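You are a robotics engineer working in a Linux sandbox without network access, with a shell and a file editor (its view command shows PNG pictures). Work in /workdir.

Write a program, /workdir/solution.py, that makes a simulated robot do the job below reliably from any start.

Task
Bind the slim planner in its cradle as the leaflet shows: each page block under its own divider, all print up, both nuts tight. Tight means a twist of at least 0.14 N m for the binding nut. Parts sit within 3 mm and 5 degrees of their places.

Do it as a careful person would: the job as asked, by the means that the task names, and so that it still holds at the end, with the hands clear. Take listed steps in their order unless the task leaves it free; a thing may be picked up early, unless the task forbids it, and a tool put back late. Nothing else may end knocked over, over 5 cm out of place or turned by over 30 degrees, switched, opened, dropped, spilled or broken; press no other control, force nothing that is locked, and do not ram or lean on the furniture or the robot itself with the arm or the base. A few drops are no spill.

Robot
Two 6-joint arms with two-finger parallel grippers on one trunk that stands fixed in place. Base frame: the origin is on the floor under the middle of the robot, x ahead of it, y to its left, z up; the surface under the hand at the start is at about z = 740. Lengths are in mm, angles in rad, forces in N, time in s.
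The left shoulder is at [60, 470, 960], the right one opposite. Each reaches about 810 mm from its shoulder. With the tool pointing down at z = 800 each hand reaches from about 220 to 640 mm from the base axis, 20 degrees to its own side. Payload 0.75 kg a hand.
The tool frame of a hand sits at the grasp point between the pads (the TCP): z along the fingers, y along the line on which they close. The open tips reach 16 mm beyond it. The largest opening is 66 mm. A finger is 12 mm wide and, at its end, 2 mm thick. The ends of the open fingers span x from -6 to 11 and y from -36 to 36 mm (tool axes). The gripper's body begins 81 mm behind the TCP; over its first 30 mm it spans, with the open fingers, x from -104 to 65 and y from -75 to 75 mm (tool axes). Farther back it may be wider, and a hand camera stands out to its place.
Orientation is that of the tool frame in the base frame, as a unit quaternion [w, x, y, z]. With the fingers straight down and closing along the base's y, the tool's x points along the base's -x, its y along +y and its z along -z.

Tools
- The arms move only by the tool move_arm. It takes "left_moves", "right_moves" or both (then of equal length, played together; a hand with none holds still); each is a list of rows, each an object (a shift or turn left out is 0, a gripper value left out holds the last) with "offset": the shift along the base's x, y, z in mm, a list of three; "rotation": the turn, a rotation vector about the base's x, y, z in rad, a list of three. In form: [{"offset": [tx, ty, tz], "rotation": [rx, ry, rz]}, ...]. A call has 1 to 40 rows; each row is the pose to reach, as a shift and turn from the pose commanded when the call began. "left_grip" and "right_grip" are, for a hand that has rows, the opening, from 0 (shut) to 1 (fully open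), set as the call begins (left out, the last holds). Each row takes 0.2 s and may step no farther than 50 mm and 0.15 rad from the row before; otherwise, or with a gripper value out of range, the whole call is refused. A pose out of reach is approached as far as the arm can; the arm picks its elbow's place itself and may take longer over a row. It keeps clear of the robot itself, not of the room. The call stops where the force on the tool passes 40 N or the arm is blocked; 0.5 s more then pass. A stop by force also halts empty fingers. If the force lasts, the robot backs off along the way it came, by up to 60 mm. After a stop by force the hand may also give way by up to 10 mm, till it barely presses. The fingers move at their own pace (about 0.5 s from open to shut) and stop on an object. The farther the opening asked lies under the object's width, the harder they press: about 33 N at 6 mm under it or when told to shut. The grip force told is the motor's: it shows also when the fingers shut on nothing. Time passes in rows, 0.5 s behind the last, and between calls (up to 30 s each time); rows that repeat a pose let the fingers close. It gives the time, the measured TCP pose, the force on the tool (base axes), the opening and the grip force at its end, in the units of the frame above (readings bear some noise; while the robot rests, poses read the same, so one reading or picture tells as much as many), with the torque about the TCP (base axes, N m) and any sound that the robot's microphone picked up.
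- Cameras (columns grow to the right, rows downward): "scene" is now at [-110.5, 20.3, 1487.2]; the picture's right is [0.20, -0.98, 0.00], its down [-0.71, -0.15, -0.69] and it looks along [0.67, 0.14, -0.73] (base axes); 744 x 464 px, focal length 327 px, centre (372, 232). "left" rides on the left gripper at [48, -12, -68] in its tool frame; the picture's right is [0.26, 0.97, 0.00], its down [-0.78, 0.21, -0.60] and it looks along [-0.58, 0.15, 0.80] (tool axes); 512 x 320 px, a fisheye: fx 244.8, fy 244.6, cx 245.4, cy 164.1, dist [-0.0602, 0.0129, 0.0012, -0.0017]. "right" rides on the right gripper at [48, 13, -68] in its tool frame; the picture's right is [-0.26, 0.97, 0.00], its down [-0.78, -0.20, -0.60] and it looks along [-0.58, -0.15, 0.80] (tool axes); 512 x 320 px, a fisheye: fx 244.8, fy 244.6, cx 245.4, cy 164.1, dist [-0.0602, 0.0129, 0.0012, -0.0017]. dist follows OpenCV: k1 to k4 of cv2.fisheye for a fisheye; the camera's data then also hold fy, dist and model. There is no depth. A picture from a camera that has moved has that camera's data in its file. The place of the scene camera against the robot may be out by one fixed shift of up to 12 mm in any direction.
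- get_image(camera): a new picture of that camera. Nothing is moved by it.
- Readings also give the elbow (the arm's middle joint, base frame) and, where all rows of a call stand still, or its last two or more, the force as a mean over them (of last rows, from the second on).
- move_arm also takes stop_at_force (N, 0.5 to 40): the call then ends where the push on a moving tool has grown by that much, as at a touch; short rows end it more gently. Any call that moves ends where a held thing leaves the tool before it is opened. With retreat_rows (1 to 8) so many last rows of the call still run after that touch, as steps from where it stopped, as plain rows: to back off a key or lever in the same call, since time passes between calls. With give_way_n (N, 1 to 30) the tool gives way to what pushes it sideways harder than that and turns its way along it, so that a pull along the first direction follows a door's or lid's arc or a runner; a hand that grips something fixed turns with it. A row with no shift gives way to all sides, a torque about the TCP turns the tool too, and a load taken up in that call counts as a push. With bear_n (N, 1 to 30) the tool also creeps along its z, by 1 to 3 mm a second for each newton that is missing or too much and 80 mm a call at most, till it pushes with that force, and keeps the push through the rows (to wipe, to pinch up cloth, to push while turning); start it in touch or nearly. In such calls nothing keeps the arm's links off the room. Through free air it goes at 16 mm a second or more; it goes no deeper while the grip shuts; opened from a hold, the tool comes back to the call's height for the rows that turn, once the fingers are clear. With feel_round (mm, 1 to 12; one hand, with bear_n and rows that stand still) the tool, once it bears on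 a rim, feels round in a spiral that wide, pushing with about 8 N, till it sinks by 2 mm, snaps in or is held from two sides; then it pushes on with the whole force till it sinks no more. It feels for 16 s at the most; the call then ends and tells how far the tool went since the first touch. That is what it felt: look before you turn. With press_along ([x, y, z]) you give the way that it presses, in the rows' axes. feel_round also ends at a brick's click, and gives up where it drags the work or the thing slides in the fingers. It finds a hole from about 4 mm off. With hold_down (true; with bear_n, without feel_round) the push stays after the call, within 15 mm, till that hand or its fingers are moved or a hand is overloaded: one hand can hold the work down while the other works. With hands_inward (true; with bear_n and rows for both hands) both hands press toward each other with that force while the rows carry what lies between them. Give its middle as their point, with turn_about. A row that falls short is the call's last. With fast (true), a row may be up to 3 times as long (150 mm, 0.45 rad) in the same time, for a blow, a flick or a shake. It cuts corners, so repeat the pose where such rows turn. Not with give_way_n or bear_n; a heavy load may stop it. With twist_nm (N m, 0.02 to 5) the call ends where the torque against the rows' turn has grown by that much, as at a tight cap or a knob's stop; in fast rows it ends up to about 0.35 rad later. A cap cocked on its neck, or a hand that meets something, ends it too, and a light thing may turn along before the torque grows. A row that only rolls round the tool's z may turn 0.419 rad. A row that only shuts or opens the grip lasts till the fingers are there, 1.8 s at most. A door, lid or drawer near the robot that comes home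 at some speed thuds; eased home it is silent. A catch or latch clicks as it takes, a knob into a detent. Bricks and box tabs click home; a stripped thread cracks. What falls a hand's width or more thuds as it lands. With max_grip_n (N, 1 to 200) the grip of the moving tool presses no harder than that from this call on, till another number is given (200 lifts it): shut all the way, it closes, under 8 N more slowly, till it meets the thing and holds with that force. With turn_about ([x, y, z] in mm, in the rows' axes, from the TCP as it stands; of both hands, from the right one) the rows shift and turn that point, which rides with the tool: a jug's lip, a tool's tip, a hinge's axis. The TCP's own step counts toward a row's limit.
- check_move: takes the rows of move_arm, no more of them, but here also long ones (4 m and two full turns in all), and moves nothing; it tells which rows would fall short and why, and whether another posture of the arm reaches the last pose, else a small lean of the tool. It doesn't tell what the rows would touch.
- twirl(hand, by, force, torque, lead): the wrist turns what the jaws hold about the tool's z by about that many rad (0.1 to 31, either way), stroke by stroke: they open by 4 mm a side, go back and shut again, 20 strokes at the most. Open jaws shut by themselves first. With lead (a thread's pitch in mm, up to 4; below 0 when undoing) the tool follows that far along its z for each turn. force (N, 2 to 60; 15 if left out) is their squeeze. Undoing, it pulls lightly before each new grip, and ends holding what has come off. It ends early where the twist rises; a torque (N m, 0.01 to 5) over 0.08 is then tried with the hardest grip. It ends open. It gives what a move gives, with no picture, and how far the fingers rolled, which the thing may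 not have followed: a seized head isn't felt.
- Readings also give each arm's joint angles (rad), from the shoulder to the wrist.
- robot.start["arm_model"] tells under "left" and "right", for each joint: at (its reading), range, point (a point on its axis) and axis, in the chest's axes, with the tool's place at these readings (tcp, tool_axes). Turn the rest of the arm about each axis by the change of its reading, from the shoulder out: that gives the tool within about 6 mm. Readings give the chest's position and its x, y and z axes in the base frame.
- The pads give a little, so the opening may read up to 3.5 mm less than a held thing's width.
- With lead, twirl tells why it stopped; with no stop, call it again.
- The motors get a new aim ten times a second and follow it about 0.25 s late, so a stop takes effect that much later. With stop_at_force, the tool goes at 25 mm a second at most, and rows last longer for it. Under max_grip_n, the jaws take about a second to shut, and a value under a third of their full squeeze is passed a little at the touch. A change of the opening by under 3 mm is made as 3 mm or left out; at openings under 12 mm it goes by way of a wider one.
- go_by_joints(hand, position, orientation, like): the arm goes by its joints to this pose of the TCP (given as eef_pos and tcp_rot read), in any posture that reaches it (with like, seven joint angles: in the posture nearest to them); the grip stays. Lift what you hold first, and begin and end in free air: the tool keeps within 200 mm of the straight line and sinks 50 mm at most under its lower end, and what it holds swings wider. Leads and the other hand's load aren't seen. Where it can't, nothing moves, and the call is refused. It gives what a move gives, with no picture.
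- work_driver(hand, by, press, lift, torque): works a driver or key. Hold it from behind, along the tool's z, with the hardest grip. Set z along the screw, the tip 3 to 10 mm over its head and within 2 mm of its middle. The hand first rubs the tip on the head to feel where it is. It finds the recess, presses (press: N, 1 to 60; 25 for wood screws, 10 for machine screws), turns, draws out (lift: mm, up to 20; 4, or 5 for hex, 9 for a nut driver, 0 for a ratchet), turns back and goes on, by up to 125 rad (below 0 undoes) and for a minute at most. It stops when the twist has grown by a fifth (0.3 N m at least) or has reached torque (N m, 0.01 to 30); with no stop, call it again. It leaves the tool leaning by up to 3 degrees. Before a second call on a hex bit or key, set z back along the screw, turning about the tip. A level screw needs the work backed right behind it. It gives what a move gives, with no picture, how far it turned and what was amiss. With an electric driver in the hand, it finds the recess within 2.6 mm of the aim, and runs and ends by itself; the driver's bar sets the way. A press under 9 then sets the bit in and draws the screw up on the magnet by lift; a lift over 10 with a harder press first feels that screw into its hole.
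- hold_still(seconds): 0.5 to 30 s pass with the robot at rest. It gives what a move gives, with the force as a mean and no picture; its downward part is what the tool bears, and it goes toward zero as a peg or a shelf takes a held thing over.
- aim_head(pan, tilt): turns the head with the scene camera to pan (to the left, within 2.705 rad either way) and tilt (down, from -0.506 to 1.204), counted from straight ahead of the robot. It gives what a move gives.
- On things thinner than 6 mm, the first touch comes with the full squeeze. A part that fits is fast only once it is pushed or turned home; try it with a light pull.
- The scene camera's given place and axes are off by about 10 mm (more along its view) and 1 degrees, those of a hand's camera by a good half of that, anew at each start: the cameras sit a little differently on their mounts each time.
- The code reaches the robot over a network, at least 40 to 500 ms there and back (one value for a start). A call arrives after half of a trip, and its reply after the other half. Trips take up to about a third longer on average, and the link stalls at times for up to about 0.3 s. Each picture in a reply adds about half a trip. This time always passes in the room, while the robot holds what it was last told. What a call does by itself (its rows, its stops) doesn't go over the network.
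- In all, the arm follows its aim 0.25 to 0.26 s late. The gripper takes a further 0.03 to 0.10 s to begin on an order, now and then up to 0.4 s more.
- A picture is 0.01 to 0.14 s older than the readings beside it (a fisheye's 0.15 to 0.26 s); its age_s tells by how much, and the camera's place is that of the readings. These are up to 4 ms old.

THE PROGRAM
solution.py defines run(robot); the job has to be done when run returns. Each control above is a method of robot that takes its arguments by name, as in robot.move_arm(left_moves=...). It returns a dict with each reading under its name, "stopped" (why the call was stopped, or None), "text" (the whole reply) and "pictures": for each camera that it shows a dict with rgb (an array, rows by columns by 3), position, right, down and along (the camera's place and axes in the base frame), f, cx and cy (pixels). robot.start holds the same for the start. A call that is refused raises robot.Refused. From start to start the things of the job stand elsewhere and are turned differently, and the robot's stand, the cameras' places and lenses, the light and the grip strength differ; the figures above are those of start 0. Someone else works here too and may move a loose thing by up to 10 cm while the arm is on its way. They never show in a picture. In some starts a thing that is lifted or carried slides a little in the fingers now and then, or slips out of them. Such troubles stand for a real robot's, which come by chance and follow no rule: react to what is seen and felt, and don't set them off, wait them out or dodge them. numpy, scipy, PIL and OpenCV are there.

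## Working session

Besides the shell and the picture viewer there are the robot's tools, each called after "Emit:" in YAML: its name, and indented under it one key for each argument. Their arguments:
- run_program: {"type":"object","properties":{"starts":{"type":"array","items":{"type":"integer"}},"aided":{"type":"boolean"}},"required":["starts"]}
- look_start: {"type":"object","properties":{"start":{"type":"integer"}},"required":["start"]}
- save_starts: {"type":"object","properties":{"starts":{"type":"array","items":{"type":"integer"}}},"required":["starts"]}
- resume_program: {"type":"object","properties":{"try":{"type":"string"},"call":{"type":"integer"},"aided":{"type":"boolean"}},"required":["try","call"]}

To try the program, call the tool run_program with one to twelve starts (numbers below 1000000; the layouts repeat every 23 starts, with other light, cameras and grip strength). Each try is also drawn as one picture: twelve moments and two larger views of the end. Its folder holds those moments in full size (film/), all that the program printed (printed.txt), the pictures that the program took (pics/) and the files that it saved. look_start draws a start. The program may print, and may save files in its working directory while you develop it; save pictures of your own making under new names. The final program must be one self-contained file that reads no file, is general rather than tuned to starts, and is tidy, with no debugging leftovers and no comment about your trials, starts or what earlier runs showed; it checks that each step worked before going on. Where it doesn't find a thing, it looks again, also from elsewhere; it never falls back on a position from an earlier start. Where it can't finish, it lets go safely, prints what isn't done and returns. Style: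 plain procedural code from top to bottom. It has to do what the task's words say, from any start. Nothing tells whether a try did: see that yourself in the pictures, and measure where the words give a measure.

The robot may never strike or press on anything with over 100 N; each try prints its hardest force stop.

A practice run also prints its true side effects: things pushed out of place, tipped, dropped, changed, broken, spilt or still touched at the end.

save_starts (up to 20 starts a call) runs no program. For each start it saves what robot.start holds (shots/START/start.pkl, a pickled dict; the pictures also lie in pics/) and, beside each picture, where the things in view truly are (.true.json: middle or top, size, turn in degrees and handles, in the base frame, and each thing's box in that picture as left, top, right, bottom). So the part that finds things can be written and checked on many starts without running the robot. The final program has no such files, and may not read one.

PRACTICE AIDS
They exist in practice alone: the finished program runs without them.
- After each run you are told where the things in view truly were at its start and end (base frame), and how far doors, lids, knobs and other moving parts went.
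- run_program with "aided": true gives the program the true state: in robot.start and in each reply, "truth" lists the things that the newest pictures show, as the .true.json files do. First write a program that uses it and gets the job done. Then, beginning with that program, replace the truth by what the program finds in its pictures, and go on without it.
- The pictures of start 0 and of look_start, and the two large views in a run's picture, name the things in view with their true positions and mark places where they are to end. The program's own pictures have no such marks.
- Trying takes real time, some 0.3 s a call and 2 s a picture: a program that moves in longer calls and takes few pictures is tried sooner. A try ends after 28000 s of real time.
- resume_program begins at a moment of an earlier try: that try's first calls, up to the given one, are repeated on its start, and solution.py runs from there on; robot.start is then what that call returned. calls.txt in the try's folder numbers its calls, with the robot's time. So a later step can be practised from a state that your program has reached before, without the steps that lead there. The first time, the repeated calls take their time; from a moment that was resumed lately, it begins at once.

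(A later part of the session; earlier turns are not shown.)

```bash
cd /workdir && sed -n 1,330p src/e_sheets.py
```

```text
# ---------------------------------------------------------------- keeping clear

FINGER_TIP = np.array([0.0, 0.0, 16.0])
FINGER_SECTIONS = (((-3, 4, 10), (0, 3), 16), ((-6, 3, 11), (0, 7), 6), ((-10, 2, 14), (1, 13), -8),
                   ((-15, 2, 18), (2, 20), -24))
FINGER_POINTS = np.array([[x, y, z] for xs, ys, z in FINGER_SECTIONS for x in xs for y in ys])
BODY_POINTS = np.array([[x, y, -81] for x in np.linspace(-104, 65, 12) for y in np.linspace(-75, 75, 11)])


def box(pose, length, width):
    """Something in the way that reaches up to its pose."""
    return SimpleNamespace(pose=pose, length=length, width=width)


def top_sheet(work):
    return work.bound[-1] if work.bound else work.back


def stack_top(work):
    return work.back.pose @ shift(z=sum(sheet.thickness for sheet in work.bound))


def tip_of(arm, post):
    """Where this arm finds the tip of a post; seen from above, things seem a little higher than they are."""
    return shift(*apply(arm.planner, post + [0, 0, POST_HEIGHT - 1.3]))


def rest_bars(work):
    return [box(rest @ shift(x), 8, 40) for rest in work.rests for x in (-35, 35)]


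def obstacles(work, but=None):
    things = [box(work.back.pose @ shift(z=3), 174, 80), box(stack_top(work), 156, 68)]
    things += [box(work.back.pose @ shift(*post + [0, 0, POST_HEIGHT]), 16, 16) for post in work.back.holes]
    things += rest_bars(work) + [nut for nut in work.nuts if nut is not but]
    return things + [box(sheet.pose, sheet.length, sheet.width + TAB_WIDTH * bool(sheet.tab))
                     for sheet in work.loose if sheet is not but]


def floor_at(work, place):
    """The height of what lies under a place: the stack, the board or the table."""
    if covers(work.back, place):
        return stack_top(work)[2, 3]
    return work.board.pose[2, 3] - (0 if covers(work.board, place, BOARD_RIM) else MAT_Z - TABLE_Z)


def note_nuts(work, view):
    """Brings the list of loose nuts up to date for the ground under a hand's camera."""
    middle, taken = at_height(view.camera, work.board.pose[2, 3] + NUT_HEIGHT)[:3, 3], obstacles(work)
    spots = brass_spots(view, middle, 100, lambda places: near_board(work, places) & ~np.any(
        [covers(thing, places, 3) for thing in taken if not any(thing is nut for nut in work.nuts)], axis=0))
    hidden = [nut for nut in work.nuts if np.abs(nut.pose[:3, 3] - middle).max() > 90
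              or sample(view.clear, project(view, apply(inverse(view.camera), nut.pose[None, :3, 3])))[0] < 1]
    poses = [see_nut(view, spot, floor_at(work, spot)) for spot in spots[:4]]
    seen = [box(shift(*pose[:3, 3] + [0, 0, NUT_HEIGHT / 2]), 24, 24) for pose in poses if pose is not None]
    work.nuts = seen + [nut for nut in hidden if not any(covers(other, nut.pose[:3, 3]) for other in seen)]


def finger_points(opening):
    points = FINGER_POINTS + [0, opening / 2, 0]
    return np.r_[points, points * [1, -1, 1]]


def is_clear(tool, opening, things):
    """Whether the fingers and the gripper's body keep off these things and off the board."""
    body = apply(tool, BODY_POINTS)
    points = np.r_[apply(tool, finger_points(opening)), body - [0, 0, 4]]
    return body[:, 2].min() > MAT_Z + 10 and not any(
        np.any(covers(thing, points, 1.0) & (apply(inverse(thing.pose), points)[:, 2] < 0)) for thing in things)


def rise(arm, height=TRAVEL_Z):
    if tool_pose(arm)[2, 3] < height - 8:
        travel(arm, reachable(arm, at_height(tool_pose(arm), height), 0.03))


def hover(work, arm, tool):
    """Goes to a pose from above, once the other arm is out of the way."""
    for other in work.arms:
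        if other is not arm:
            park(other)
    if np.linalg.norm(gap(tool, tool_pose(arm))[:2]) > 25 or np.linalg.norm(gap(tool, tool_pose(arm))[3:]) > 0.3:
        rise(arm)
        travel(arm, reachable(arm, at_height(tool, max(TRAVEL_Z, tool[2, 3])), 0.03))
    travel(arm, reachable(arm, tool, 0.03))


def park(arm):
    if np.linalg.norm(gap(resting_pose(arm), tool_pose(arm))[:3]) > 40:
        rise(arm)
        travel(arm, resting_pose(arm))


def open_hand(arm, opening):
    set_grip(arm, opening)
    arm.source = None


def close_hand(arm, force):
    set_grip(arm, 0, force, wait=6)
    arm.source = tool_pose(arm)


def let_go(work, arm):
    """Puts what the hand may still hold back where it came from, and lifts the open hand clear."""
    for _ in range(3):
        try:
            if arm.source is not None and arm.opening > 5:
                rise(arm)
                jump(arm, reachable(arm, tool_pose(arm)))
                hover(work, arm, shift(z=3) @ arm.source)
            open_hand(arm, max(arm.opening + 10, 30))
            rise(arm)
            return jump(arm, reachable(arm, tool_pose(arm)))
        except Trouble as trouble:
            print(f'While letting go: {trouble}.')


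def recover(work, trouble):
    print(f'Trying again: {trouble}.')
    for arm in work.arms:
        let_go(work, arm)


def lower_by_shoulder(arm, drop):
    """Lowers the tool by the shoulder alone, which keeps it on its arc more truly than any other move."""
    sink = -jacobian(arm, arm.joints + arm.zero, tool_pose(arm)[:3, 3])[2, 1]
    move_joints(arm, np.array([0, drop / sink, 0, 0, 0, 0]))


def up_the_arc(arm, pose, height):
    """The pose from which lower_by_shoulder leads to this one."""
    arc = jacobian(arm, arm.joints + arm.zero, pose[:3, 3])[:3, 1]
    return shift(*arc / arc[2] * height) @ pose


# ---------------------------------------------------------------- handling the sheets

LYING = [6, 6, 2, 0.003, 0.003, 0.1]
IN_HAND = [4, 1.5, 3, 0.03, 0.08, 0.02]
IN_CRADLE = [4, 4, 1, 0.002, 0.002, 0.05]
SHEET_GRIP_N, END_GRIP_N, BLOCKED_N = 14, 32, 5.5
LEEWAY, TIGHT_PLAY = 20.0, 6.0
TRIES = 12


def seat(work, sheet, planner):
    """Where the sheet belongs on top of the stack, with the back cover at the pose planner."""
    on_posts = shift(*work.back.holes[0] - sheet.holes[0] + [0, 0, sheet.thickness])
    return planner @ on_posts @ inverse(work.back.pose) @ stack_top(work)


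def edge_grips(sheet, room):
    """Ways to take a sheet by its long edges, the best first, as the tool's pose in the sheet's axes.

    The fingertips can go down by room mm from its face."""
    options = itertools.product((1, -1), (6, 13, -4, -14, -24, -34, -44, -52, -60, 24, 36), (0.52, 0.58, 0.35, 0.15),
                                (0, 0.04, -0.04, 0.08, -0.08, 0.12, -0.12, 0.16, -0.16))
    grips = []
    for way, x, pitch, roll in sorted(options, key=lambda o: abs(o[1] - 4) + 40 * abs(o[2] - 0.52) + 300 * abs(o[3])):
        depth = min(max(sheet.thickness + 2.5, 5.5) + 25 * abs(roll),
                    max(room - 2 - 33 * abs(roll), sheet.thickness * (roll == 0)))
        on_tab = sheet.tab is not None and -14 - TAB_LENGTH / 2 < x - way * sheet.tab < 10 + TAB_LENGTH / 2
        if not on_tab and (roll == 0 or depth - 26 * abs(roll) > 3.2):
            fingertips = turn('z', np.pi * (way < 0)) @ shift(x, 0, -depth) @ leaning(pitch, roll)
            grips.append(fingertips @ shift(*-FINGER_TIP))
    return grips


def face_grips(sheet):
    """Ways to pinch a leaning sheet by its faces, over one of its long edges."""
    options = itertools.product((0, 0.3, -0.3, 0.6, -0.6), (0, 15, -15), (0, np.pi), (0, np.pi))
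    return [turn('z', edge) @ shift(x, sheet.width / 2 - 16, -sheet.thickness / 2) @ turn('z', slant)
            @ turn('x', np.pi / 2) @ turn('z', way) @ shift(*-FINGER_TIP) for slant, x, edge, way in options]


def by_faces(grip):
    return abs(grip[2, 1]) > 0.7


def opening_for(sheet, grip):
    return sheet.thickness + 20 if by_faces(grip) else FULL_OPENING


def ways_to_take(work, sheet, pose, squeeze=0):
    """The arms and grips with which the sheet can be taken at this pose.

    With squeeze, the fingers are barely open, and the other sheets and the planner count as so many mm narrower."""
    things = [box(thing.pose @ shift(z=-min(squeeze, 3)), thing.length, thing.width - squeeze) if thing.width > 45
              else thing for thing in obstacles(work, sheet)]
    arms = sorted(work.arms, key=lambda arm: np.linalg.norm(pose[:3, 3] - arm.shoulder))
    face, on_sheet = upper_face(sheet, pose)
    top = pose @ on_sheet
    grips = [on_sheet @ grip for grip in edge_grips(face, top[2, 3] - floor_at(work, top[:3, 3]))]
    for grip in grips * int(abs(top[2, 1]) < 0.5) + face_grips(sheet) * int(abs(top[2, 1]) > 0.3 and not squeeze):
        opening = sheet.width + TIGHT_PLAY if squeeze else opening_for(sheet, grip)
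        for arm in arms:
            if in_reach(arm, pose @ grip, 0.04) and is_clear(pose @ grip, opening, things):
                yield arm, grip


def suits_posts(work, arm, sheet, grip, most_roll=0.03):
    """Whether a sheet in this grip can be put over the posts."""
    tool = seat(work, sheet, work.back.pose) @ grip
    return (abs(grip[2, 1]) < most_roll and abs(apply(grip, FINGER_TIP)[0]) < 26 and grip[0, 0] > 0.82
            and grip[2, 2] < 0 and in_reach(arm, tool, 0.08) and in_reach(arm, at_height(tool, TRAVEL_Z), 0.08))


def free_rests(work, sheet):
    """The poses in which the sheet could lie on rests that nothing else takes up, and be bound from there."""
    others = [thing for thing in work.loose + work.nuts if thing is not sheet]
    poses = [rest @ turn('z', angle) @ shift(z=sheet.thickness) for rest in work.rests for angle in (0, np.pi)
             if not any(covers(box(rest, 200, 100), thing.pose[:3, 3]) for thing in others)]
    return [pose for pose in poses if np.linalg.norm(pose[:3, 3] - sheet.pose[:3, 3]) > 1 and any(
        suits_posts(work, arm, sheet, grip) for arm, grip in itertools.islice(ways_to_take(work, sheet, pose), 12))]


def stances(sheet, slope):
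    """The poses, in the axes of a lying sheet, in which it stands on an edge at this slope, ready to tip over flat."""
    if slope == 0:
        return [np.eye(4)]
    poses = []
    for side in (1, -1):
        end = shift(side * sheet.length / 2, 0, -sheet.thickness)
        edge = shift(0, side * sheet.width / 2, -sheet.thickness)
        poses.append(end @ turn('y', side * slope) @ inverse(end))
        poses.append(shift(0, -7 * side) @ edge @ turn('x', -side * slope) @ inverse(edge))
    return poses


def plan_move(work, sheet):
    """How to move a sheet next, or None if no grip does.

    Gives the arm and the grip; and if the sheet cannot go straight to the posts, a rest and the stance to let go in.
    This is also how a sheet that lies print down is turned over."""
    ways = []
    for squeeze in (0, 10, 20, 30):
        ways = ways or list(ways_to_take(work, sheet, sheet.pose, squeeze))
    for arm, grip in ways:
        if suits_posts(work, arm, sheet, grip):
            return SimpleNamespace(arm=arm, grip=grip, rest=None)
    straight, things = free_rests(work, sheet), obstacles(work, sheet)
    for skew, slope in itertools.product((0, 0.25, -0.25, 0.5, -0.5), (0, 0.65, 0.8, 0.95, 1.1)):
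        rests, poses = [rest @ turn('z', skew) for rest in straight], stances(sheet, slope)
        for arm, grip in ways:
            plans = [SimpleNamespace(arm=arm, grip=grip, rest=rest, stance=stance, tool=rest @ stance @ grip)
                     for stance in poses if (stance @ grip)[2, 2] < 0.08 for rest in rests]
            plans = [plan for plan in plans
                     if in_reach(arm, plan.tool) and is_clear(plan.tool, opening_for(sheet, grip), things)]
            if plans:
                start = joints_for(arm, sheet.pose @ grip)
                return min(plans, key=lambda plan: np.abs(joints_for(arm, plan.tool) - start).sum())
    return None


def see_face(view, face, guess, reach, swing, allowed):
    """The fit for a face that lies level or, failing that, aslant; None if it is not seen."""
    flat = sight(view, face, level(guess), reach, swing, LYING, allowed) if tilt(guess) < 0.25 else None
    free = sight(view, face, guess, reach, swing, LOOSE, allowed)
    if free and (not flat or tilt(free.pose) > 0.03 or abs((free.pose - flat.pose)[2, 3]) > 2):
        return free if tilt(free.pose) < 0.25 or min(free.holes, facing(view, free.pose)) > 0.3 else None
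    if flat:
        flat.pose = level(flat.pose)
    return flat


def see_lying(view, sheet, guess, reach, swing, allowed=None):
    """The fit for a sheet whose upper face, printed or plain, lies near guess; None if it is not seen."""
    for face, on_sheet in ((sheet, np.eye(4)), (sheet.reverse, sheet.flip)):
        fit = see_face(view, face, guess, reach, swing, allowed) if facing(view, guess) > 0.2 else None
        if fit and shows_print(view, face, fit.pose) == face.printed:
            fit.pose = fit.pose @ on_sheet
            return fit
    return None


def near_board(work, places):
    """Which places lie on or near the board, short of the leaflet behind it."""
    x, y, _ = np.moveaxis(places - work.board.pose[:3, 3], -1, 0)
    return covers(work.board, places, 130) & ((x < work.board.width / 2 + 30) | (np.abs(y) > 270))


def head_views(work):
    """Views from the head in several directions, with the arms out of the way."""
    for pan, tilt_down in ((0, 0.85), (-0.25, 0.95), (0.25, 0.95)):
        for arm in work.arms:
            park(arm)
        view = overview(work.robot, pan, tilt_down)
        view.camera = work.head_fix @ view.camera
        yield view


def close_views(work, pose):
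    """Views of a place from two sides, by the nearer hand."""
    arm = min(work.arms, key=lambda arm: np.linalg.norm(pose[:3, 3] - arm.shoulder))
    open_hand(arm, FULL_OPENING)
    for tool in (viewpoint(arm, pose, 0.5, 0, yaw) for yaw in (0.6, -0.6)):
        if tool is not None:
            hover(work, arm, tool)
            yield look(arm)


def slanted_planes(work):
    """Planes in which a sheet may lean on the posts or on the stack, to either side."""
    tips = work.back.pose @ shift(0, work.back.holes[0, 1], POST_HEIGHT)
    return [support @ turn('x', side * slope) @ shift(0, -15 * side, 3) for side in (1, -1)
            for support in (tips, stack_top(work) @ shift(0, -28 * side)) for slope in (0.3, 0.55, 0.8, 1.05, 1.3)]


def likely_places(work, sheet):
    """Poses at which the sheet's upper face may lie, as views from the head suggest, and beside the posts."""
    twins = [other for other in work.loose if other.colour == sheet.colour and other is not sheet]
    on_board, on_posts = at_height(work.board.pose, SHEET_Z), work.back.pose @ shift(z=POST_HEIGHT - 10)

    def allowed(places):
        return near_board(work, places) & ~np.any([covers(twin, places, 6) for twin in twins], axis=0)

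    for count, view in enumerate(head_views(work)):
        guesses = [search(view, sheet, on_board, 450, np.pi, partial(near_board, work)),
                   search(view, sheet.reverse, on_board, 450, np.pi, allowed), search(view, sheet, on_posts, 60, np.pi)]
        yield from (pose for pose, score in sorted(guesses, key=lambda guess: -guess[1]) if score > 0.3)
        yield from (on_posts @ shift(0, y) for y in (-45, 45) if count == 0)


def relocate(work, sheet):
    """Looks for a sheet from the head, and then closely."""
    for pose in likely_places(work, sheet):
        planes = [(shift(z=height) @ pose, np.pi) for height in (0, -10, 10)]
```

```bash
cd /workdir && sed -n 331,640p src/e_sheets.py
```

```text
        planes += [(plane, 0.3) for plane in slanted_planes(work) if covers(work.back, pose[:3, 3], 45)]
        for view in close_views(work, pose):
            fits = [see_lying(view, sheet, plane, 50, swing, partial(near_board, work)) for plane, swing in planes]
            if any(fits):
                sheet.pose = max(filter(None, fits), key=lambda fit: fit.share + fit.holes).pose
                return
    raise Trouble(f'the {sheet.name} is not to be found')


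def draw_nearer(work, sheet):
    """Hooks the shut fingers behind a sheet that no grip reaches, and draws it toward the robot."""
    flat, things = at_height(level(sheet.pose), work.board.pose[2, 3] + sheet.thickness / 4), obstacles(work, sheet)
    arm = min(work.arms, key=lambda arm: np.linalg.norm(flat[:3, 3] - arm.shoulder))
    flat = flat @ turn('z', np.pi * (apply(inverse(flat), arm.shoulder)[0] < 0))
    hooks = [flat @ shift(-sheet.length / 2, y) for y in (0, 12, -12)]
    hooks += [flat @ shift(x, side * sheet.width / 2) @ turn('z', -side * np.pi / 2)
              for x in (56, 66, 44, 20) for side in (1, -1)]
    for hook, pitch in itertools.product([hook for hook in hooks if hook[0, 0] < -0.6], (0.2, 0.4, 0.55, 0.7, 0.8)):
        lean = turn('z', bearing(arm, hook) + np.pi) @ leaning(-pitch) @ shift(-8, 0, -FINGER_TIP[2])
        tools = (shift(*apply(hook, [x, 0, 0])) @ lean for x in range(-14, 47, 6))
        tools = list(itertools.takewhile(lambda tool: in_reach(arm, tool, 0.04) and is_clear(tool, 0, things), tools))
        if len(tools) > 5 and in_reach(arm, shift(z=25) @ tools[0], 0.04):
            hover(work, arm, shift(z=25) @ tools[0])
            set_grip(arm, 0)
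            travel(arm, shift(z=4) @ tools[0], step=6)
            for tool in tools:
                settle(arm, tool, (2.5, 1.2, 0.08, 0.2), tries=4)
                if np.linalg.norm(gap(tool, tool_pose(arm))[:2]) > 7:
                    break
            travel(arm, shift(*(tools[0] - tools[1])[:3, 3] + [0, 0, 6]) @ tool_pose(arm))
            return rise(arm)
    raise Trouble(f'no hand reaches the {sheet.name}')


def over_grip(sheet, grip, height):
    """The tool's pose so many mm short of a grip, on its way there."""
    if by_faces(grip):
        return sheet.pose @ grip @ shift(z=-height)
    return sheet.pose @ shift(z=height * np.sign(sheet.pose[2, 2])) @ grip


def approach(work, sheet):
    """Brings an open hand just over the sheet, wherever that lies now. Gives the plan for moving it."""
    for count in range(6):
        plan = plan_move(work, sheet)
        if plan is None or (by_faces(plan.grip) and count == 0):
            if count > 0:
                draw_nearer(work, sheet)
            relocate(work, sheet)
            continue
        arm, grip = plan.arm, plan.grip
        if abs(arm.opening - opening_for(sheet, grip)) > 2:
            open_hand(arm, opening_for(sheet, grip))
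        hover(work, arm, over_grip(sheet, grip, 45))
        if by_faces(grip):
            return plan
        for height in (14, None):
            view = look(arm)
            fit = see_lying(view, sheet, sheet.pose @ upper_face(sheet, sheet.pose)[1], 24, 0.3)
            if fit is None:
                relocate(work, sheet)
                break
            moved, sheet.pose = np.linalg.norm(gap(fit.pose, sheet.pose) * [1, 1, 1, 80, 80, 80]) > 10, fit.pose
            note_nuts(work, view)
            if moved or not is_clear(sheet.pose @ grip, FULL_OPENING, work.nuts):
                break
            if height is None:
                if not is_clear(sheet.pose @ grip, FULL_OPENING, obstacles(work, sheet)):
                    open_hand(arm, sheet.width + TIGHT_PLAY)
                return plan
            above = reachable(arm, over_grip(sheet, grip, height), 0)
            travel(arm, above)
            settle(arm, above, (1.2, 4, 0.02, 0.02))
    raise Trouble(f'the {sheet.name} does not come within a grip')


def grips_well(arm, sheet, grip):
    """Whether the fingers stand as far apart as they do on the sheet."""
    return abs(arm.opening - (sheet.thickness - 1 if by_faces(grip) else sheet.width)) <= 3


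def see_held(arm, sheet, held, margin=0.0):
    """The pose of the held sheet in the tool's axes, or None if the hand has lost it.

    The known pose is kept unless another agrees better with the view, by this margin."""
    if by_faces(inverse(held)) or tool_pose(arm)[2, 2] > -0.3:
        return held if grips_well(arm, sheet, inverse(held)) else None
    view = look(arm)
    face, on_sheet = upper_face(sheet, turn('x', np.pi) @ held)
    guess = tool_pose(arm) @ held @ on_sheet
    if abs(arm.opening - sheet.width) > 5:
        return None
    fit = fit_sheet(view, face, guess, IN_HAND, (7, 4, 3, 2))
    if fit.share < 0.8:
        fits = [fit_sheet(view, face, guess @ shift(x, 0, z) @ turn('y', pitch), IN_HAND)
                for x in (0, -7, 7) for z in (0, -4) for pitch in (0, -0.15, 0.15, -0.35, 0.35)]
        fit = max(fits, key=lambda fit: fit.share + 0.3 * fit.holes)
    if margin and fit_sheet(view, face, guess, 0.002 * np.array(IN_HAND), (2,)).share > max(fit.share - margin, 0.55):
        return held
    return inverse(tool_pose(arm)) @ fit.pose @ on_sheet if fit.share > 0.55 else None


def take(arm, sheet, grip):
    """Grips the sheet under the hand and lifts it. Gives its pose in the tool's axes."""
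    travel(arm, sheet.pose @ grip, step=6 if by_faces(grip) else 35)
    settle(arm, sheet.pose @ grip, (1.3, 1.0, 0.015, 0.02))
    close_hand(arm, END_GRIP_N if 'block' in sheet.name and abs(apply(grip, FINGER_TIP)[0]) > 26 else SHEET_GRIP_N)
    if not grips_well(arm, sheet, grip):
        raise Trouble(f'the fingers did not get the {sheet.name}')
    held = inverse(tool_pose(arm)) @ sheet.pose
    rise(arm, tool_pose(arm)[2, 3] + 30)
    return checked_hold(arm, sheet, held)


def checked_hold(arm, sheet, held, margin=0.0):
    held = see_held(arm, sheet, held, margin)
    if held is None:
        raise Trouble(f'the {sheet.name} slipped out')
    return held


def carry(work, arm, sheet, held, tool):
    """Brings the held sheet to a pose from above, so high that it clears all things while the hand turns."""
    shares = np.array([[x, y, -1] for x in np.linspace(-0.5, 0.5, 7) for y in (-0.5, 0, 0.5)])
    points = np.r_[apply(held, shares * [sheet.length, sheet.width, sheet.thickness]), BODY_POINTS]
    rise(arm)
    tool = reachable(arm, tool, 0.03)
    poses = [at_height(forward(arm, joints + arm.zero)[0], TRAVEL_Z) for joints in [arm.joints, *way_to(arm, tool, 25)]]
    places = np.array([apply(pose, points) for pose in poses])
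    floors = np.max([np.where(covers(thing, places, LEEWAY), thing.pose[2, 3], MAT_Z)
                     for thing in obstacles(work, sheet)], axis=0)
    lifts = maximum_filter1d(np.maximum(floors + LEEWAY - places[..., 2], 0).max(axis=1), 5)
    poses = [reachable(arm, shift(z=lift) @ pose, 0) for pose, lift in zip(poses, lifts)]
    follow(arm, [joints_within_reach(arm, pose) for pose in poses[int(lifts[0] < 3):]])
    travel(arm, tool)


def lay_down(work, sheet, held, plan):
    """Lays the held sheet on a pair of rests, or stands it on them at a slope, and lets go."""
    arm, place = plan.arm, plan.rest @ plan.stance
    carry(work, arm, sheet, held, shift(z=35) @ plan.tool)
    held = checked_hold(arm, sheet, held)
    tool = reachable(arm, shift(*(place - plan.tool @ held)[:3, 3] * [1, 1, 0]) @ plan.tool, 0)
    for height, tolerance in ((12, (2, 4, 0.03, 0.03)), (1.5, (2.5, 1.5, 0.03, 0.03))):
        travel(arm, shift(z=height) @ tool)
        settle(arm, shift(z=height) @ tool, tolerance, tries=5)
    open_hand(arm, opening_for(sheet, plan.grip))
    sheet.pose = at_height(level(tool_pose(arm) @ held @ inverse(plan.stance)), plan.rest[2, 3])
    if by_faces(plan.grip):
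        travel(arm, tool_pose(arm) @ shift(z=-35), step=6)
    rise(arm, tool_pose(arm)[2, 3] + 45)


def see_planner(work, arm, guess):
    """The back cover's pose as this arm finds it by the top sheet, from where it puts sheets on; or None."""
    top, found = top_sheet(work), []
    on_top = shift(*work.back.holes[0] - top.holes[0]) @ inverse(work.back.pose) @ stack_top(work)
    if arm.opening < FULL_OPENING - 2:
        open_hand(arm, FULL_OPENING)
    for x, y, z in ((0, 3, 0), (6, -3, 10)):
        height = POST_HEIGHT + 8 + z + 14 * bool(work.bound)
        hover(work, arm, guess @ shift(x, y, height) @ leaning(0.52) @ shift(*-FINGER_TIP))
        fit = sight(look(arm), top, guess @ on_top, 16, 0.1, IN_CRADLE, least=0.5 if work.bound else 0.7)
        if fit and same_way(fit.pose, guess):
            found.append(gap(level(fit.pose) @ inverse(on_top), guess))
    if not found or (work.bound and (len(found) < 2 or np.abs(found[0] - found[1])[:2].max() > 3)):
        return None
    change = np.mean(found, axis=0)
    return shift(*change[:3]) @ guess @ turn('z', change[5])


def follow_planner(work, arm):
    """Looks whether the planner has shifted by more than its sheets' play, and if so keeps its new place."""
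    seen = see_planner(work, arm, arm.planner)
    if seen is None or not -6 < seen[2, 3] - arm.planner[2, 3] < 3:
        return
    shifts = apply(seen, work.back.holes) - apply(arm.planner, work.back.holes)
    if 2.2 < np.linalg.norm(shifts[:, :2], axis=1).max() < 25:
        moved = at_height(seen, arm.planner[2, 3]) @ inverse(arm.planner)
        work.back.pose = moved @ work.back.pose
        for each in work.arms:
            each.planner = moved @ each.planner


def start_on_posts(arm, sheet, held, tips):
    """Lines the holes up over the posts' tips and dips the sheet. Gives its hold, and whether it went on."""
    holes = shift(0, sheet.holes[0, 1], -sheet.thickness)
    above = up_the_arc(arm, tips, 7)
    for _ in range(4):
        travel(arm, above @ inverse(held @ holes))
        settle(arm, above, (0.5, 2.5, 0.015, 0.008), held @ holes, 25, on_arc=True)
        before, held = held, checked_hold(arm, sheet, held, 0.15)
        if np.abs(apply(held, sheet.holes) - apply(before, sheet.holes)).max() < 0.9:
            break
    for press in range(2):
        height = (tool_pose(arm) @ held @ holes)[2, 3] - tips[2, 3]
        if height > -5 and (press == 0 or arm.reply[arm.name + '_wrist_force'][2] < BLOCKED_N):
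            lower_by_shoulder(arm, height + 7)
    held = checked_hold(arm, sheet, held, 0.15)
    ends = apply(inverse(tips) @ tool_pose(arm) @ held, sheet.holes - [0, 0, sheet.thickness])
    return held, ends[:, 2].max() < -3 and np.abs(ends[:, 1]).max() < 4 and abs(ends[:, 0].mean()) < 4


def lower_on_posts(arm, sheet, held, place):
    """Lowers a sheet that is on the posts until the fingertips are near the stack or it catches, and lets go."""
    arm.source, start, height = None, held, np.inf
    tool = shift(*(place - tool_pose(arm) @ held)[:3, 3]) @ tool_pose(arm)
    for _ in range(7):
        off = (tool_pose(arm) @ held - place)[:3, 3]
        release = max(0, -apply(inverse(held), FINGER_TIP)[2] - sheet.thickness) + 2
        if off[2] < release + 2 or (height < np.inf and (off[2] > height - 2 or np.hypot(*off[:2]) > 4)):
            break
        height = off[2]
        travel(arm, shift(z=max(release, height - 11)) @ tool, step=4)
        held = see_held(arm, sheet, held) if height > release + 11 else held
        if held is None or tilt(inverse(start) @ held) > 0.09:
            break
    open_hand(arm, FULL_OPENING)


def thread(work, arm, sheet, held):
    """Puts the held sheet over both posts and lowers it."""
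    place, holes = seat(work, sheet, arm.planner), shift(0, sheet.holes[0, 1], -sheet.thickness)
    tips = at_height(place @ holes, tip_of(arm, work.back.holes[0])[2, 3])
    for x, y in ((0, 0), (0, 0), (1, 0), (-1, 0), (0, 1), (0, -1)):
        hover(work, arm, shift(z=25) @ tips @ inverse(held @ holes))
        held = checked_hold(arm, sheet, held)
        if not suits_posts(work, arm, sheet, inverse(held), 0.06):
            raise Trouble(f'the {sheet.name} has slid in the fingers')
        held, started = start_on_posts(arm, sheet, held, tips @ shift(x, y))
        if started:
            sheet.pose = place
            return lower_on_posts(arm, sheet, held, place)
    raise Trouble(f'the {sheet.name} does not go over the posts')


def shows_on_stack(work, arm, sheet):
    """Whether the sheet, rather than the one before it, is seen in its place on the posts."""
    place, before = seat(work, sheet, arm.planner), top_sheet(work)
    if arm.opening < FULL_OPENING - 2:
        open_hand(arm, FULL_OPENING)
    above = at_height(place, arm.planner[2, 3] + POST_HEIGHT + 22)
    hover(work, arm, above @ shift(6) @ leaning(0.52) @ shift(*-FINGER_TIP))
    view = look(arm)
    heights = np.arange(place[2, 3], arm.planner[2, 3] + POST_HEIGHT + sheet.thickness, 8)
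    pose, score = max((search(view, sheet, at_height(place, z), 12, 0.13) for z in heights), key=lambda found: found[1])
    off = gap(pose, place)
    if DEBUG: print('   on stack', sheet.name, off[[0, 1, 2, 5]], round(score, 2), round(search(view, before, stack_top(work), 8, 0)[1], 2), end=' ')
    in_place = np.hypot(*off[:2]) < 7 and abs(off[5]) < 0.1
    return score > max(0.3, search(view, before, stack_top(work), 8, 0)[1]) and in_place


def press_down(work, arm, place):
    """Presses the top sheet down with the shut fingers between the posts. Tells whether it lies as low as place."""
    tool = place @ shift(0, 15) @ turn('z', -0.6 * arm.side) @ leaning(0.35) @ shift(0, 0, -FINGER_TIP[2])
    hover(work, arm, at_height(tool, tip_of(arm, work.back.holes[0])[2, 3] + 36))
    set_grip(arm, 0)
    travel(arm, shift(z=-3) @ tool, step=5)
    for _ in range(3):
        before = tool_pose(arm)[2, 3]
        lower_by_shoulder(arm, 4)
        height = tool_pose(arm)[2, 3] - tool[2, 3]
        if before - tool_pose(arm)[2, 3] < 1.5 and height < 2.5:
            break
    if DEBUG: print('   touch', round(height, 1))
    rise(arm)
    return height < 2.5


def is_bound(work, arm, sheet, in_doubt):
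    """Whether the sheet lies on both posts, once it has been pressed down; in doubt, it is looked at again then."""
    if not shows_on_stack(work, arm, sheet):
        return False
    if not press_down(work, arm, seat(work, sheet, arm.planner)):
        raise Trouble(f'the {sheet.name} hangs on the posts')
    return not in_doubt or shows_on_stack(work, arm, sheet)


def bind_sheet(work, sheet):
    """Brings a sheet onto the stack, by way of a nearer rest if need be."""
    brought_by, in_doubt = None, False
    for attempt in range(TRIES):
        try:
            if brought_by and is_bound(work, brought_by, sheet, in_doubt):
                work.loose.remove(sheet)
                work.bound.append(sheet)
                return
            if brought_by and attempt > 2:
                follow_planner(work, brought_by)
            brought_by = None
            plan = approach(work, sheet)
            held = take(plan.arm, sheet, plan.grip)
            if plan.rest is None:
                brought_by = plan.arm
                thread(work, plan.arm, sheet, held)
            else:
                lay_down(work, sheet, held, plan)
        except Trouble as trouble:
            in_doubt = True
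            recover(work, trouble)
    raise Trouble(f'the {sheet.name} could not be put on the posts')
```

```bash
cd /workdir && cat src/f_nuts.py
```

```text
# ---------------------------------------------------------------- putting the nuts on

NUT_OPENING, NUT_GRIP_N, CARRY_PITCH = 31, 22, 0.58
LEAD_IN = 5.0


def off_posts(work, places):
    posts = apply(work.back.pose, work.back.holes)
    return np.all([np.linalg.norm((places - post)[..., :2], axis=-1) > 6 for post in posts], axis=0)


def loose_spots(work, view, middle, reach):
    """Places near middle at which a view shows what may be a loose nut: on the board, the table or the planner."""
    def beside(places):
        rays = (view.camera[:3, 3] - places) / (view.camera[2, 3] - places[..., 2:])
        hidden = [covers(work.back, places + height * rays, 8) for height in (0, 30, 60)]
        return near_board(work, places) & ~np.any(hidden + [covers(bar, places, 4) for bar in rest_bars(work)], axis=0)

    def on_top(places):
        return covers(work.back, places) & off_posts(work, places)

    return [spot for floor, allowed in ((work.board.pose, beside), (stack_top(work), on_top))
            for spot in brass_spots(view, np.r_[middle[:2], floor[2, 3] + NUT_HEIGHT / 2], reach, allowed)[:4]]


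def nut_near(work, view, middle, reach):
    """The pose of a loose nut within reach of middle, with its z pointing up and its x downhill; or None."""
    see_mat(view, work.board)
    note_nuts(work, view)
    for spot in loose_spots(work, view, middle, reach):
        for floor in dict.fromkeys(floor_at(work, spot + [x, y, 0]) for x, y in ((0, 0), (8, -8), (-8, 8), (8, 8))):
            pose = see_nut(view, spot, floor)
            if pose is not None and off_posts(work, pose[:3, 3]):
                axis = pose[:3, 2] * np.sign(pose[2, 2])
                lean = np.arccos(min(axis[2], 1))
                return shift(*pose[:3, 3]) @ turn('z', np.arctan2(axis[1], axis[0])) @ turn('y', lean * (lean > 0.15))
    return None


def find_nut(work):
    """Looks for a loose nut from the head and then closely; failing that, all over the board from the hands."""
    middle = work.board.pose[:3, 3]
    spots = (spot for view in head_views(work) for spot in loose_spots(work, view, middle, 500))
    all_over = (middle + [x, y, 0] for y in (-360, -240, -120, 120, 240, 360) for x in (-80, 100))
    for spot in itertools.chain(spots, all_over):
        for view in close_views(work, shift(*spot)):
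            nut = nut_near(work, view, spot, 90)
            if nut is not None:
                return nut
    raise Trouble('a nut is not to be found')


def nut_grips(nut):
    """Ways to take a nut across its knurl, as (pitch, mm off its middle, the tool's pose in its axes).

    With a pitch of CARRY_PITCH against its axis it can go straight to a post; with the others it is first laid flat."""
    depth = 13.5 - 0.6 * (NUT_RADIUS * np.sin(tilt(nut)) + NUT_HEIGHT / 2 * (np.cos(tilt(nut)) - 1))
    faces = (np.eye(4), turn('y', np.pi)) if tilt(nut) > 1.2 else (np.eye(4),)
    pitches = CARRY_PITCH, 0.3, 0, -0.3, -0.6, -1.0, 1.0
    for pitch, face, angle in itertools.product(pitches, faces, np.arange(36) * np.pi / 18):
        grip = face @ turn('z', angle) @ leaning(pitch)
        tool = nut @ grip
        if abs(tool[2, 1]) < 0.12 and abs(tool[2, 0]) < 0.6 and tool[2, 2] < 0:
            for aside in (0,) if pitch == CARRY_PITCH else (0, 2.5, -2.5):
                place = shift(2.9 * tool[2, 0] - 3.7 + aside, 0, -0.8 * abs(aside * tool[2, 0]) - depth)
                yield pitch, aside, grip @ place


def plan_nut(work, nut):
    """The arm, pitch and grip to take a nut with: of those with the best pitch, the one that leaves most room."""
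    things = [thing for thing in obstacles(work) if np.linalg.norm((thing.pose - nut)[:2, 3]) > 17 or thing.length > 24]
    things.append(box(work.board.pose @ shift(z=-1), MAT_LENGTH + 2 * BOARD_RIM, MAT_WIDTH + 2 * BOARD_RIM))
    things = [thing for thing in things if not (covers(thing, nut[:3, 3], -3) and thing.pose[2, 3] < nut[2, 3] + 2)]
    for pitch, grips in itertools.groupby(nut_grips(nut), key=lambda way: way[0]):
        ways = [(room_for(arm, nut @ grip, things) - 0.4 * abs(aside), arm, grip)
                for _, aside, grip in grips for arm in work.arms
                if all(in_reach(arm, shift(z=z) @ nut @ grip, 0.08) for z in (0, 30))
                and is_clear(nut @ grip, NUT_OPENING, things)]
        if ways:
            _, arm, grip = max(ways, key=lambda way: way[0])
            return arm, pitch, grip
    raise Trouble('no grip reaches a nut')


def room_for(arm, tool, things):
    """A mark for how much a pose can be missed by, with the fingers still clear and the joints within their range."""
    clear = sum(is_clear(shift(*size * spoke) @ tool, NUT_OPENING, things) for size in (3, 6) for spoke in SPOKES[::7])
    joints = joints_for(arm, tool)
    return clear + 4 * min(np.min(joints - JOINT_LOW), np.min(JOINT_HIGH - joints), 0.4) - 0.3 * abs(joints[3])


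def approach_nut(work):
    """Brings an open hand just over a loose nut, wherever that lies now.

    Gives the arm, the nut's pose, the pitch, and the tool's pose to grip it in."""
    nut = None
    for _ in range(8):
        nut = find_nut(work) if nut is None else nut
        arm, pitch, grip = plan_nut(work, nut)
        tool = nut @ grip
        open_hand(arm, NUT_OPENING + 16)
        hover(work, arm, shift(z=32) @ tool)
        for height in (14, None):
            before, nut = nut, nut_near(work, look(arm), nut[:3, 3], 20)
            if nut is None or np.linalg.norm(nut[:3, 3] - before[:3, 3]) > 8 or abs(nut[:3, 2] @ before[:3, 2]) < 0.98:
                break
            tool = shift(*nut[:3, 3] - before[:3, 3]) @ tool
            if height is None:
                return arm, nut, pitch, tool
            open_hand(arm, NUT_OPENING)
            travel(arm, shift(z=height) @ tool)
            settle(arm, shift(z=height) @ tool, (1.2, 3, 0.02, 0.05))
    raise Trouble('a nut does not stay in place')


def checked_nut(arm, held, view):
    """The pose of the held nut in the tool's axes. Seen along its bore, it shows a tilt only if that is large."""
    guess = tool_pose(arm) @ held
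    fit = fit_nut(view, guess, [2, 0.5, 2, 0.001, 0.001, 0.001])
    if fit.share < 0.85:
        slid = [fit_nut(view, guess @ (shift(x, 0, z) @ turn('y', pitch)), [2, 0.5, 2, 0.02, 0.1, 0.001])
                for pitch in (0, -0.3, 0.3, -0.6, 0.6) for x in (0, -3, 3) for z in (0, -3)]
        fit = max([fit] + slid, key=lambda fit: fit.share)
    if not 15 < arm.opening < 22 or fit.share < 0.5:
        raise Trouble('the nut slipped out')
    return inverse(tool_pose(arm)) @ fit.pose


def take_nut(arm, nut, pitch, tool):
    """Grips the nut under the hand and lifts it. Gives its pose in the tool's axes, its x toward the camera's side."""
    travel(arm, tool)
    settle(arm, tool, (1.0, 0.8, 0.015, 0.05))
    close_hand(arm, NUT_GRIP_N)
    held = shift(*apply(inverse(tool_pose(arm)), nut[:3, 3]) * [1, 0, 1]) @ inverse(leaning(pitch))
    rise(arm, tool_pose(arm)[2, 3] + 25)
    return checked_nut(arm, held, look(arm))


def lay_flat(work, arm, held, pitch):
    """Lays the held nut down flat on a free patch of the board that the arm reaches well."""
    things = obstacles(work) + work.nuts
    places = [work.board.pose[:3, 3] + [x, arm.side * y, 0] for x in (40, 20, 60, 0) for y in (250, 170, 300, 210)]
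    for place, angle in itertools.product(places, (0.5, -0.5, 0.9, -0.9)):
        tool = turn('z', bearing(arm, shift(*place)) + angle + np.pi * (pitch < 0)) @ leaning(np.clip(pitch, -0.6, 0.6))
        rest_tilt = tilt(tool @ held)
        height = NUT_RADIUS * np.sin(rest_tilt) + NUT_HEIGHT / 2 * np.cos(rest_tilt) + 1
        tool = shift(*place + [0, 0, height] - (tool @ held)[:3, 3]) @ tool
        free = not any(covers(thing, place, 24) for thing in things)
        if free and in_reach(arm, tool) and is_clear(tool, NUT_OPENING, things):
            hover(work, arm, shift(z=20) @ tool)
            travel(arm, tool, step=6)
            settle(arm, tool, (3, 1.2, 0.03, 0.1))
            open_hand(arm, NUT_OPENING)
            return rise(arm)
    raise Trouble('there is no room to lay a nut down')


def dip(arm, held, touch):
    """Lines the held nut up over the pose touch and lowers it lightly past that. Gives its hold, and a view of it."""
    above = up_the_arc(arm, touch, 5)
    travel(arm, shift(z=18) @ above @ inverse(held), step=8)
    travel(arm, shift(z=2) @ above @ inverse(held), step=4)
    for _ in range(3):
        settle(arm, above, (0.35, 1.5, 0.025, 0.1), held, 25, on_arc=True)
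        before, held = held, checked_nut(arm, held, look(arm))
        if np.linalg.norm((tool_pose(arm) @ (held - before))[:2, 3]) < 0.4:
            break
    lower_by_shoulder(arm, (tool_pose(arm) @ held - touch)[2, 3] + LEAD_IN + 2)
    view = look(arm)
    return checked_nut(arm, held, view), view


def carry_turn(arm, tip):
    return turn('z', bearing(arm, tip) + 0.45 * arm.side)


def start_on_post(work, arm, held, tip):
    """Dips the held nut over a post, at slightly different places, until the tip is in its bore; then lets go."""
    for x, y in ((0, 0), (-1.2, 0), (1.2, 0), (0, -1.1), (0, 1.1), (-2.3, 0), (2.3, 0)):
        touch = tip @ carry_turn(arm, tip) @ shift(x, y, NUT_HEIGHT / 2)
        if not in_reach(arm, shift(z=25) @ touch @ inverse(held), 0.06) or not 0.2 < np.pi - tilt(held) < 0.85:
            raise Trouble('the nut has slid in the fingers')
        hover(work, arm, shift(z=30) @ touch @ inverse(held))
        held, view = dip(arm, checked_nut(arm, held, look(arm)), touch)
        nut = tool_pose(arm) @ held
        sunk = (touch - nut)[2, 3]
        if DEBUG: print('   dip', (x, y), (nut - tip)[:3, 3], round(tip_in_bore(view, nut), 2), held[:3, 3], round(np.degrees(tilt(nut))))
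        if sunk > np.interp(tip_in_bore(view, nut), (0.4, 0.9), (3.5, 0.2)) and np.linalg.norm((tip - nut)[:2, 3]) < 3:
            return open_hand(arm, NUT_OPENING)
        lower_by_shoulder(arm, -12)
    raise Trouble('the nut does not go onto the post')


def nut_on_post(view, tip):
    """The middle of the nut that a view shows on a post, or None."""
    guesses = [tip @ shift(x, y, z) for z in (1, -4) for x, y in ((0, 0), (2, 0), (-2, 0), (0, 2), (0, -2))]
    fits = [fit_nut(view, guess, [1.5, 1.5, 2, 0.002, 0.002, 0.001]) for guess in guesses]
    fit = max(fits, key=lambda fit: fit.share)
    off = fit.pose[:3, 3] - tip[:3, 3]
    if DEBUG: print('   on post', off.round(1), round(fit.share, 2), round(nut_likeness(view, fit.pose), 2))
    is_there = fit.share > 0.55 and nut_likeness(view, fit.pose) > 0.3 and np.hypot(*off[:2]) < 4.5
    return shift(*fit.pose[:3, 3]) if is_there else None


def bare_tip(work, arm, post):
    """The tip of a post as seen from where this hand brings a nut to it, or None if a nut is on it."""
    tip = tip_of(arm, post)
    open_hand(arm, NUT_OPENING + 16)
    for height in (26, 50, 36):
        hover(work, arm, tip @ carry_turn(arm, tip) @ shift(z=height) @ leaning(CARRY_PITCH) @ shift(-2, 0, -13))
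        view = look(arm)
        if nut_on_post(view, tip) is not None:
            return None
        if see_tip(view, tip) is not None:
            return see_tip(view, tip)
    follow_planner(work, arm)
    raise Trouble('a post is not to be seen')


def put_nut_on(work, post):
    """Fetches a loose nut and sets it on a post, unless one is there."""
    arm = work.arms[1]
    for _ in range(TRIES):
        try:
            tip, seen_by = bare_tip(work, arm, post), arm
            if tip is None:
                return
            arm, nut, pitch, tool = approach_nut(work)
            if pitch != CARRY_PITCH:
                lay_flat(work, arm, take_nut(arm, nut, pitch, tool), pitch)
            elif arm is seen_by:
                start_on_post(work, arm, take_nut(arm, nut, pitch, tool), tip)
        except Trouble as trouble:
            recover(work, trouble)
    raise Trouble('a nut could not be put on its post')


# ---------------------------------------------------------------- tightening the nuts
# The far post is beyond the reach of upright fingers. So they lean, and swing round the post with the nut between them.

TURN_PITCH, TURN_POINT = 0.6, (4.5, 0.0, 15.0)
TURN_GRIP_N, TIGHT_NM, RUN_DOWN = 25, 0.21, 36.0


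def turning_pose(arm, nut, angle):
    return nut @ turn('z', bearing(arm, nut) + np.pi + angle) @ leaning(-TURN_PITCH) @ shift(*np.negative(TURN_POINT))


def widest_swing(arm, nut):
    """How far the hand can swing round a nut to either side."""
    return max((swing for swing in np.arange(0, 1.26, 0.05)
                if all(in_reach(arm, turning_pose(arm, nut @ shift(z=z), side * swing), 0.17)
                       for side in (-1, 1) for z in (-6, 20))), default=0)


def swing_round(arm, nut, start, end, wait=0, **grip):
    """Swings the hand round a nut, after waiting some rows for the fingers.

    The aims depend on the nut alone, so swings repeat closely."""
    angles = np.linspace(start, end, int(abs(end - start) / 0.135) + 2)
    path = [joints_within_reach(arm, turning_pose(arm, nut, angle)) for angle in angles]
    send(arm, [arm.aim] * wait + aims_along(arm, path, 0.83), **grip)


def twists_on_swing(arm, nut, swing, stops, **first):
    """Swings the hand clockwise round a nut. Gives the twist (N m) about the post at so many stops on the way."""
    twists, angles = [], np.linspace(swing, -swing, stops + 1)
    for start, end in zip(angles, angles[1:]):
        swing_round(arm, nut, start, end, **({} if twists else first))
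        twists.append(-np.dot(arm.reply[arm.name + '_wrist_torque'], tool_pose(arm)[:3, 2]) / np.cos(TURN_PITCH))
    return np.array(twists)


def stroke(arm, nut, swing, force, stops):
    """Grips the nut and turns it by one swing, bearing down so as not to lift the planner; lets go and swings back.

    Gives the twists on the way."""
    settle(arm, turning_pose(arm, nut, swing), (2.5, 2.5, 0.05, 0.2))
    twists = twists_on_swing(arm, shift(z=-2.5) @ nut, swing, stops, wait=4, **grip_order(arm, 0, force))
    if not 15 < arm.opening < 22:
        raise Trouble('the fingers missed the nut')
    swing_round(arm, nut, -swing, swing, wait=2 if stops == 1 else 5, **grip_order(arm, NUT_OPENING))
    return twists


def screw_down(work, post):
    """Runs the nut on a post down, and on until it slips in the fingers at a twist well over what counts as tight."""
    arm = max(work.arms, key=lambda arm: widest_swing(arm, tip_of(arm, work.back.holes[1])))
    follow_planner(work, arm)
    tip = tip_of(arm, post)
    swing, nut, peaks = widest_swing(arm, tip), shift(z=-2) @ tip, []
    open_hand(arm, NUT_OPENING)
    hover(work, arm, shift(z=20) @ turning_pose(arm, tip, swing))
    idle = np.median(twists_on_swing(arm, shift(z=20) @ tip, swing, 5))
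    swing_round(arm, shift(z=20) @ tip, -swing, swing)
    for count in range(int(RUN_DOWN / swing) + 6):
        if count % 2 == 0:
            seen = nut_on_post(look(arm), at_height(nut, tip[2, 3]))
            if seen is not None:
                nut = seen if count == 0 or np.linalg.norm((seen - nut)[:2, 3]) > 3 else at_height(nut, seen[2, 3])
        if count == 0:
            travel(arm, shift(z=2) @ turning_pose(arm, nut, swing), step=6)
            settle(arm, turning_pose(arm, nut, swing), (1.2, 1.3, 0.025, 0.1), tries=15)
        nearly_down = peaks or nut[2, 3] < tip[2, 3] - 3.8 or 2 * swing * count > RUN_DOWN
        stops = int(swing / 0.085) if nearly_down or count == 0 else 1
        twists = stroke(arm, nut, swing, TURN_GRIP_N + 6 * (len(peaks) > 2), stops) - idle
        if DEBUG: print('   stroke', count, round(idle, 2), twists.max().round(2), end=';')
        peaks += [twists.max()] * int(twists.max() > 0.7 * TIGHT_NM)
        if np.sum(np.greater(peaks, TIGHT_NM)) >= 2:
            break
    else:
        raise Trouble('a nut does not get tight')
    seen = nut_on_post(look(arm), at_height(nut, tip[2, 3]))
    rise(arm)
    if (nut if seen is None else seen)[2, 3] > tip[2, 3] - 1.2:
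        raise Trouble('a nut binds before it is down on the cover')
```

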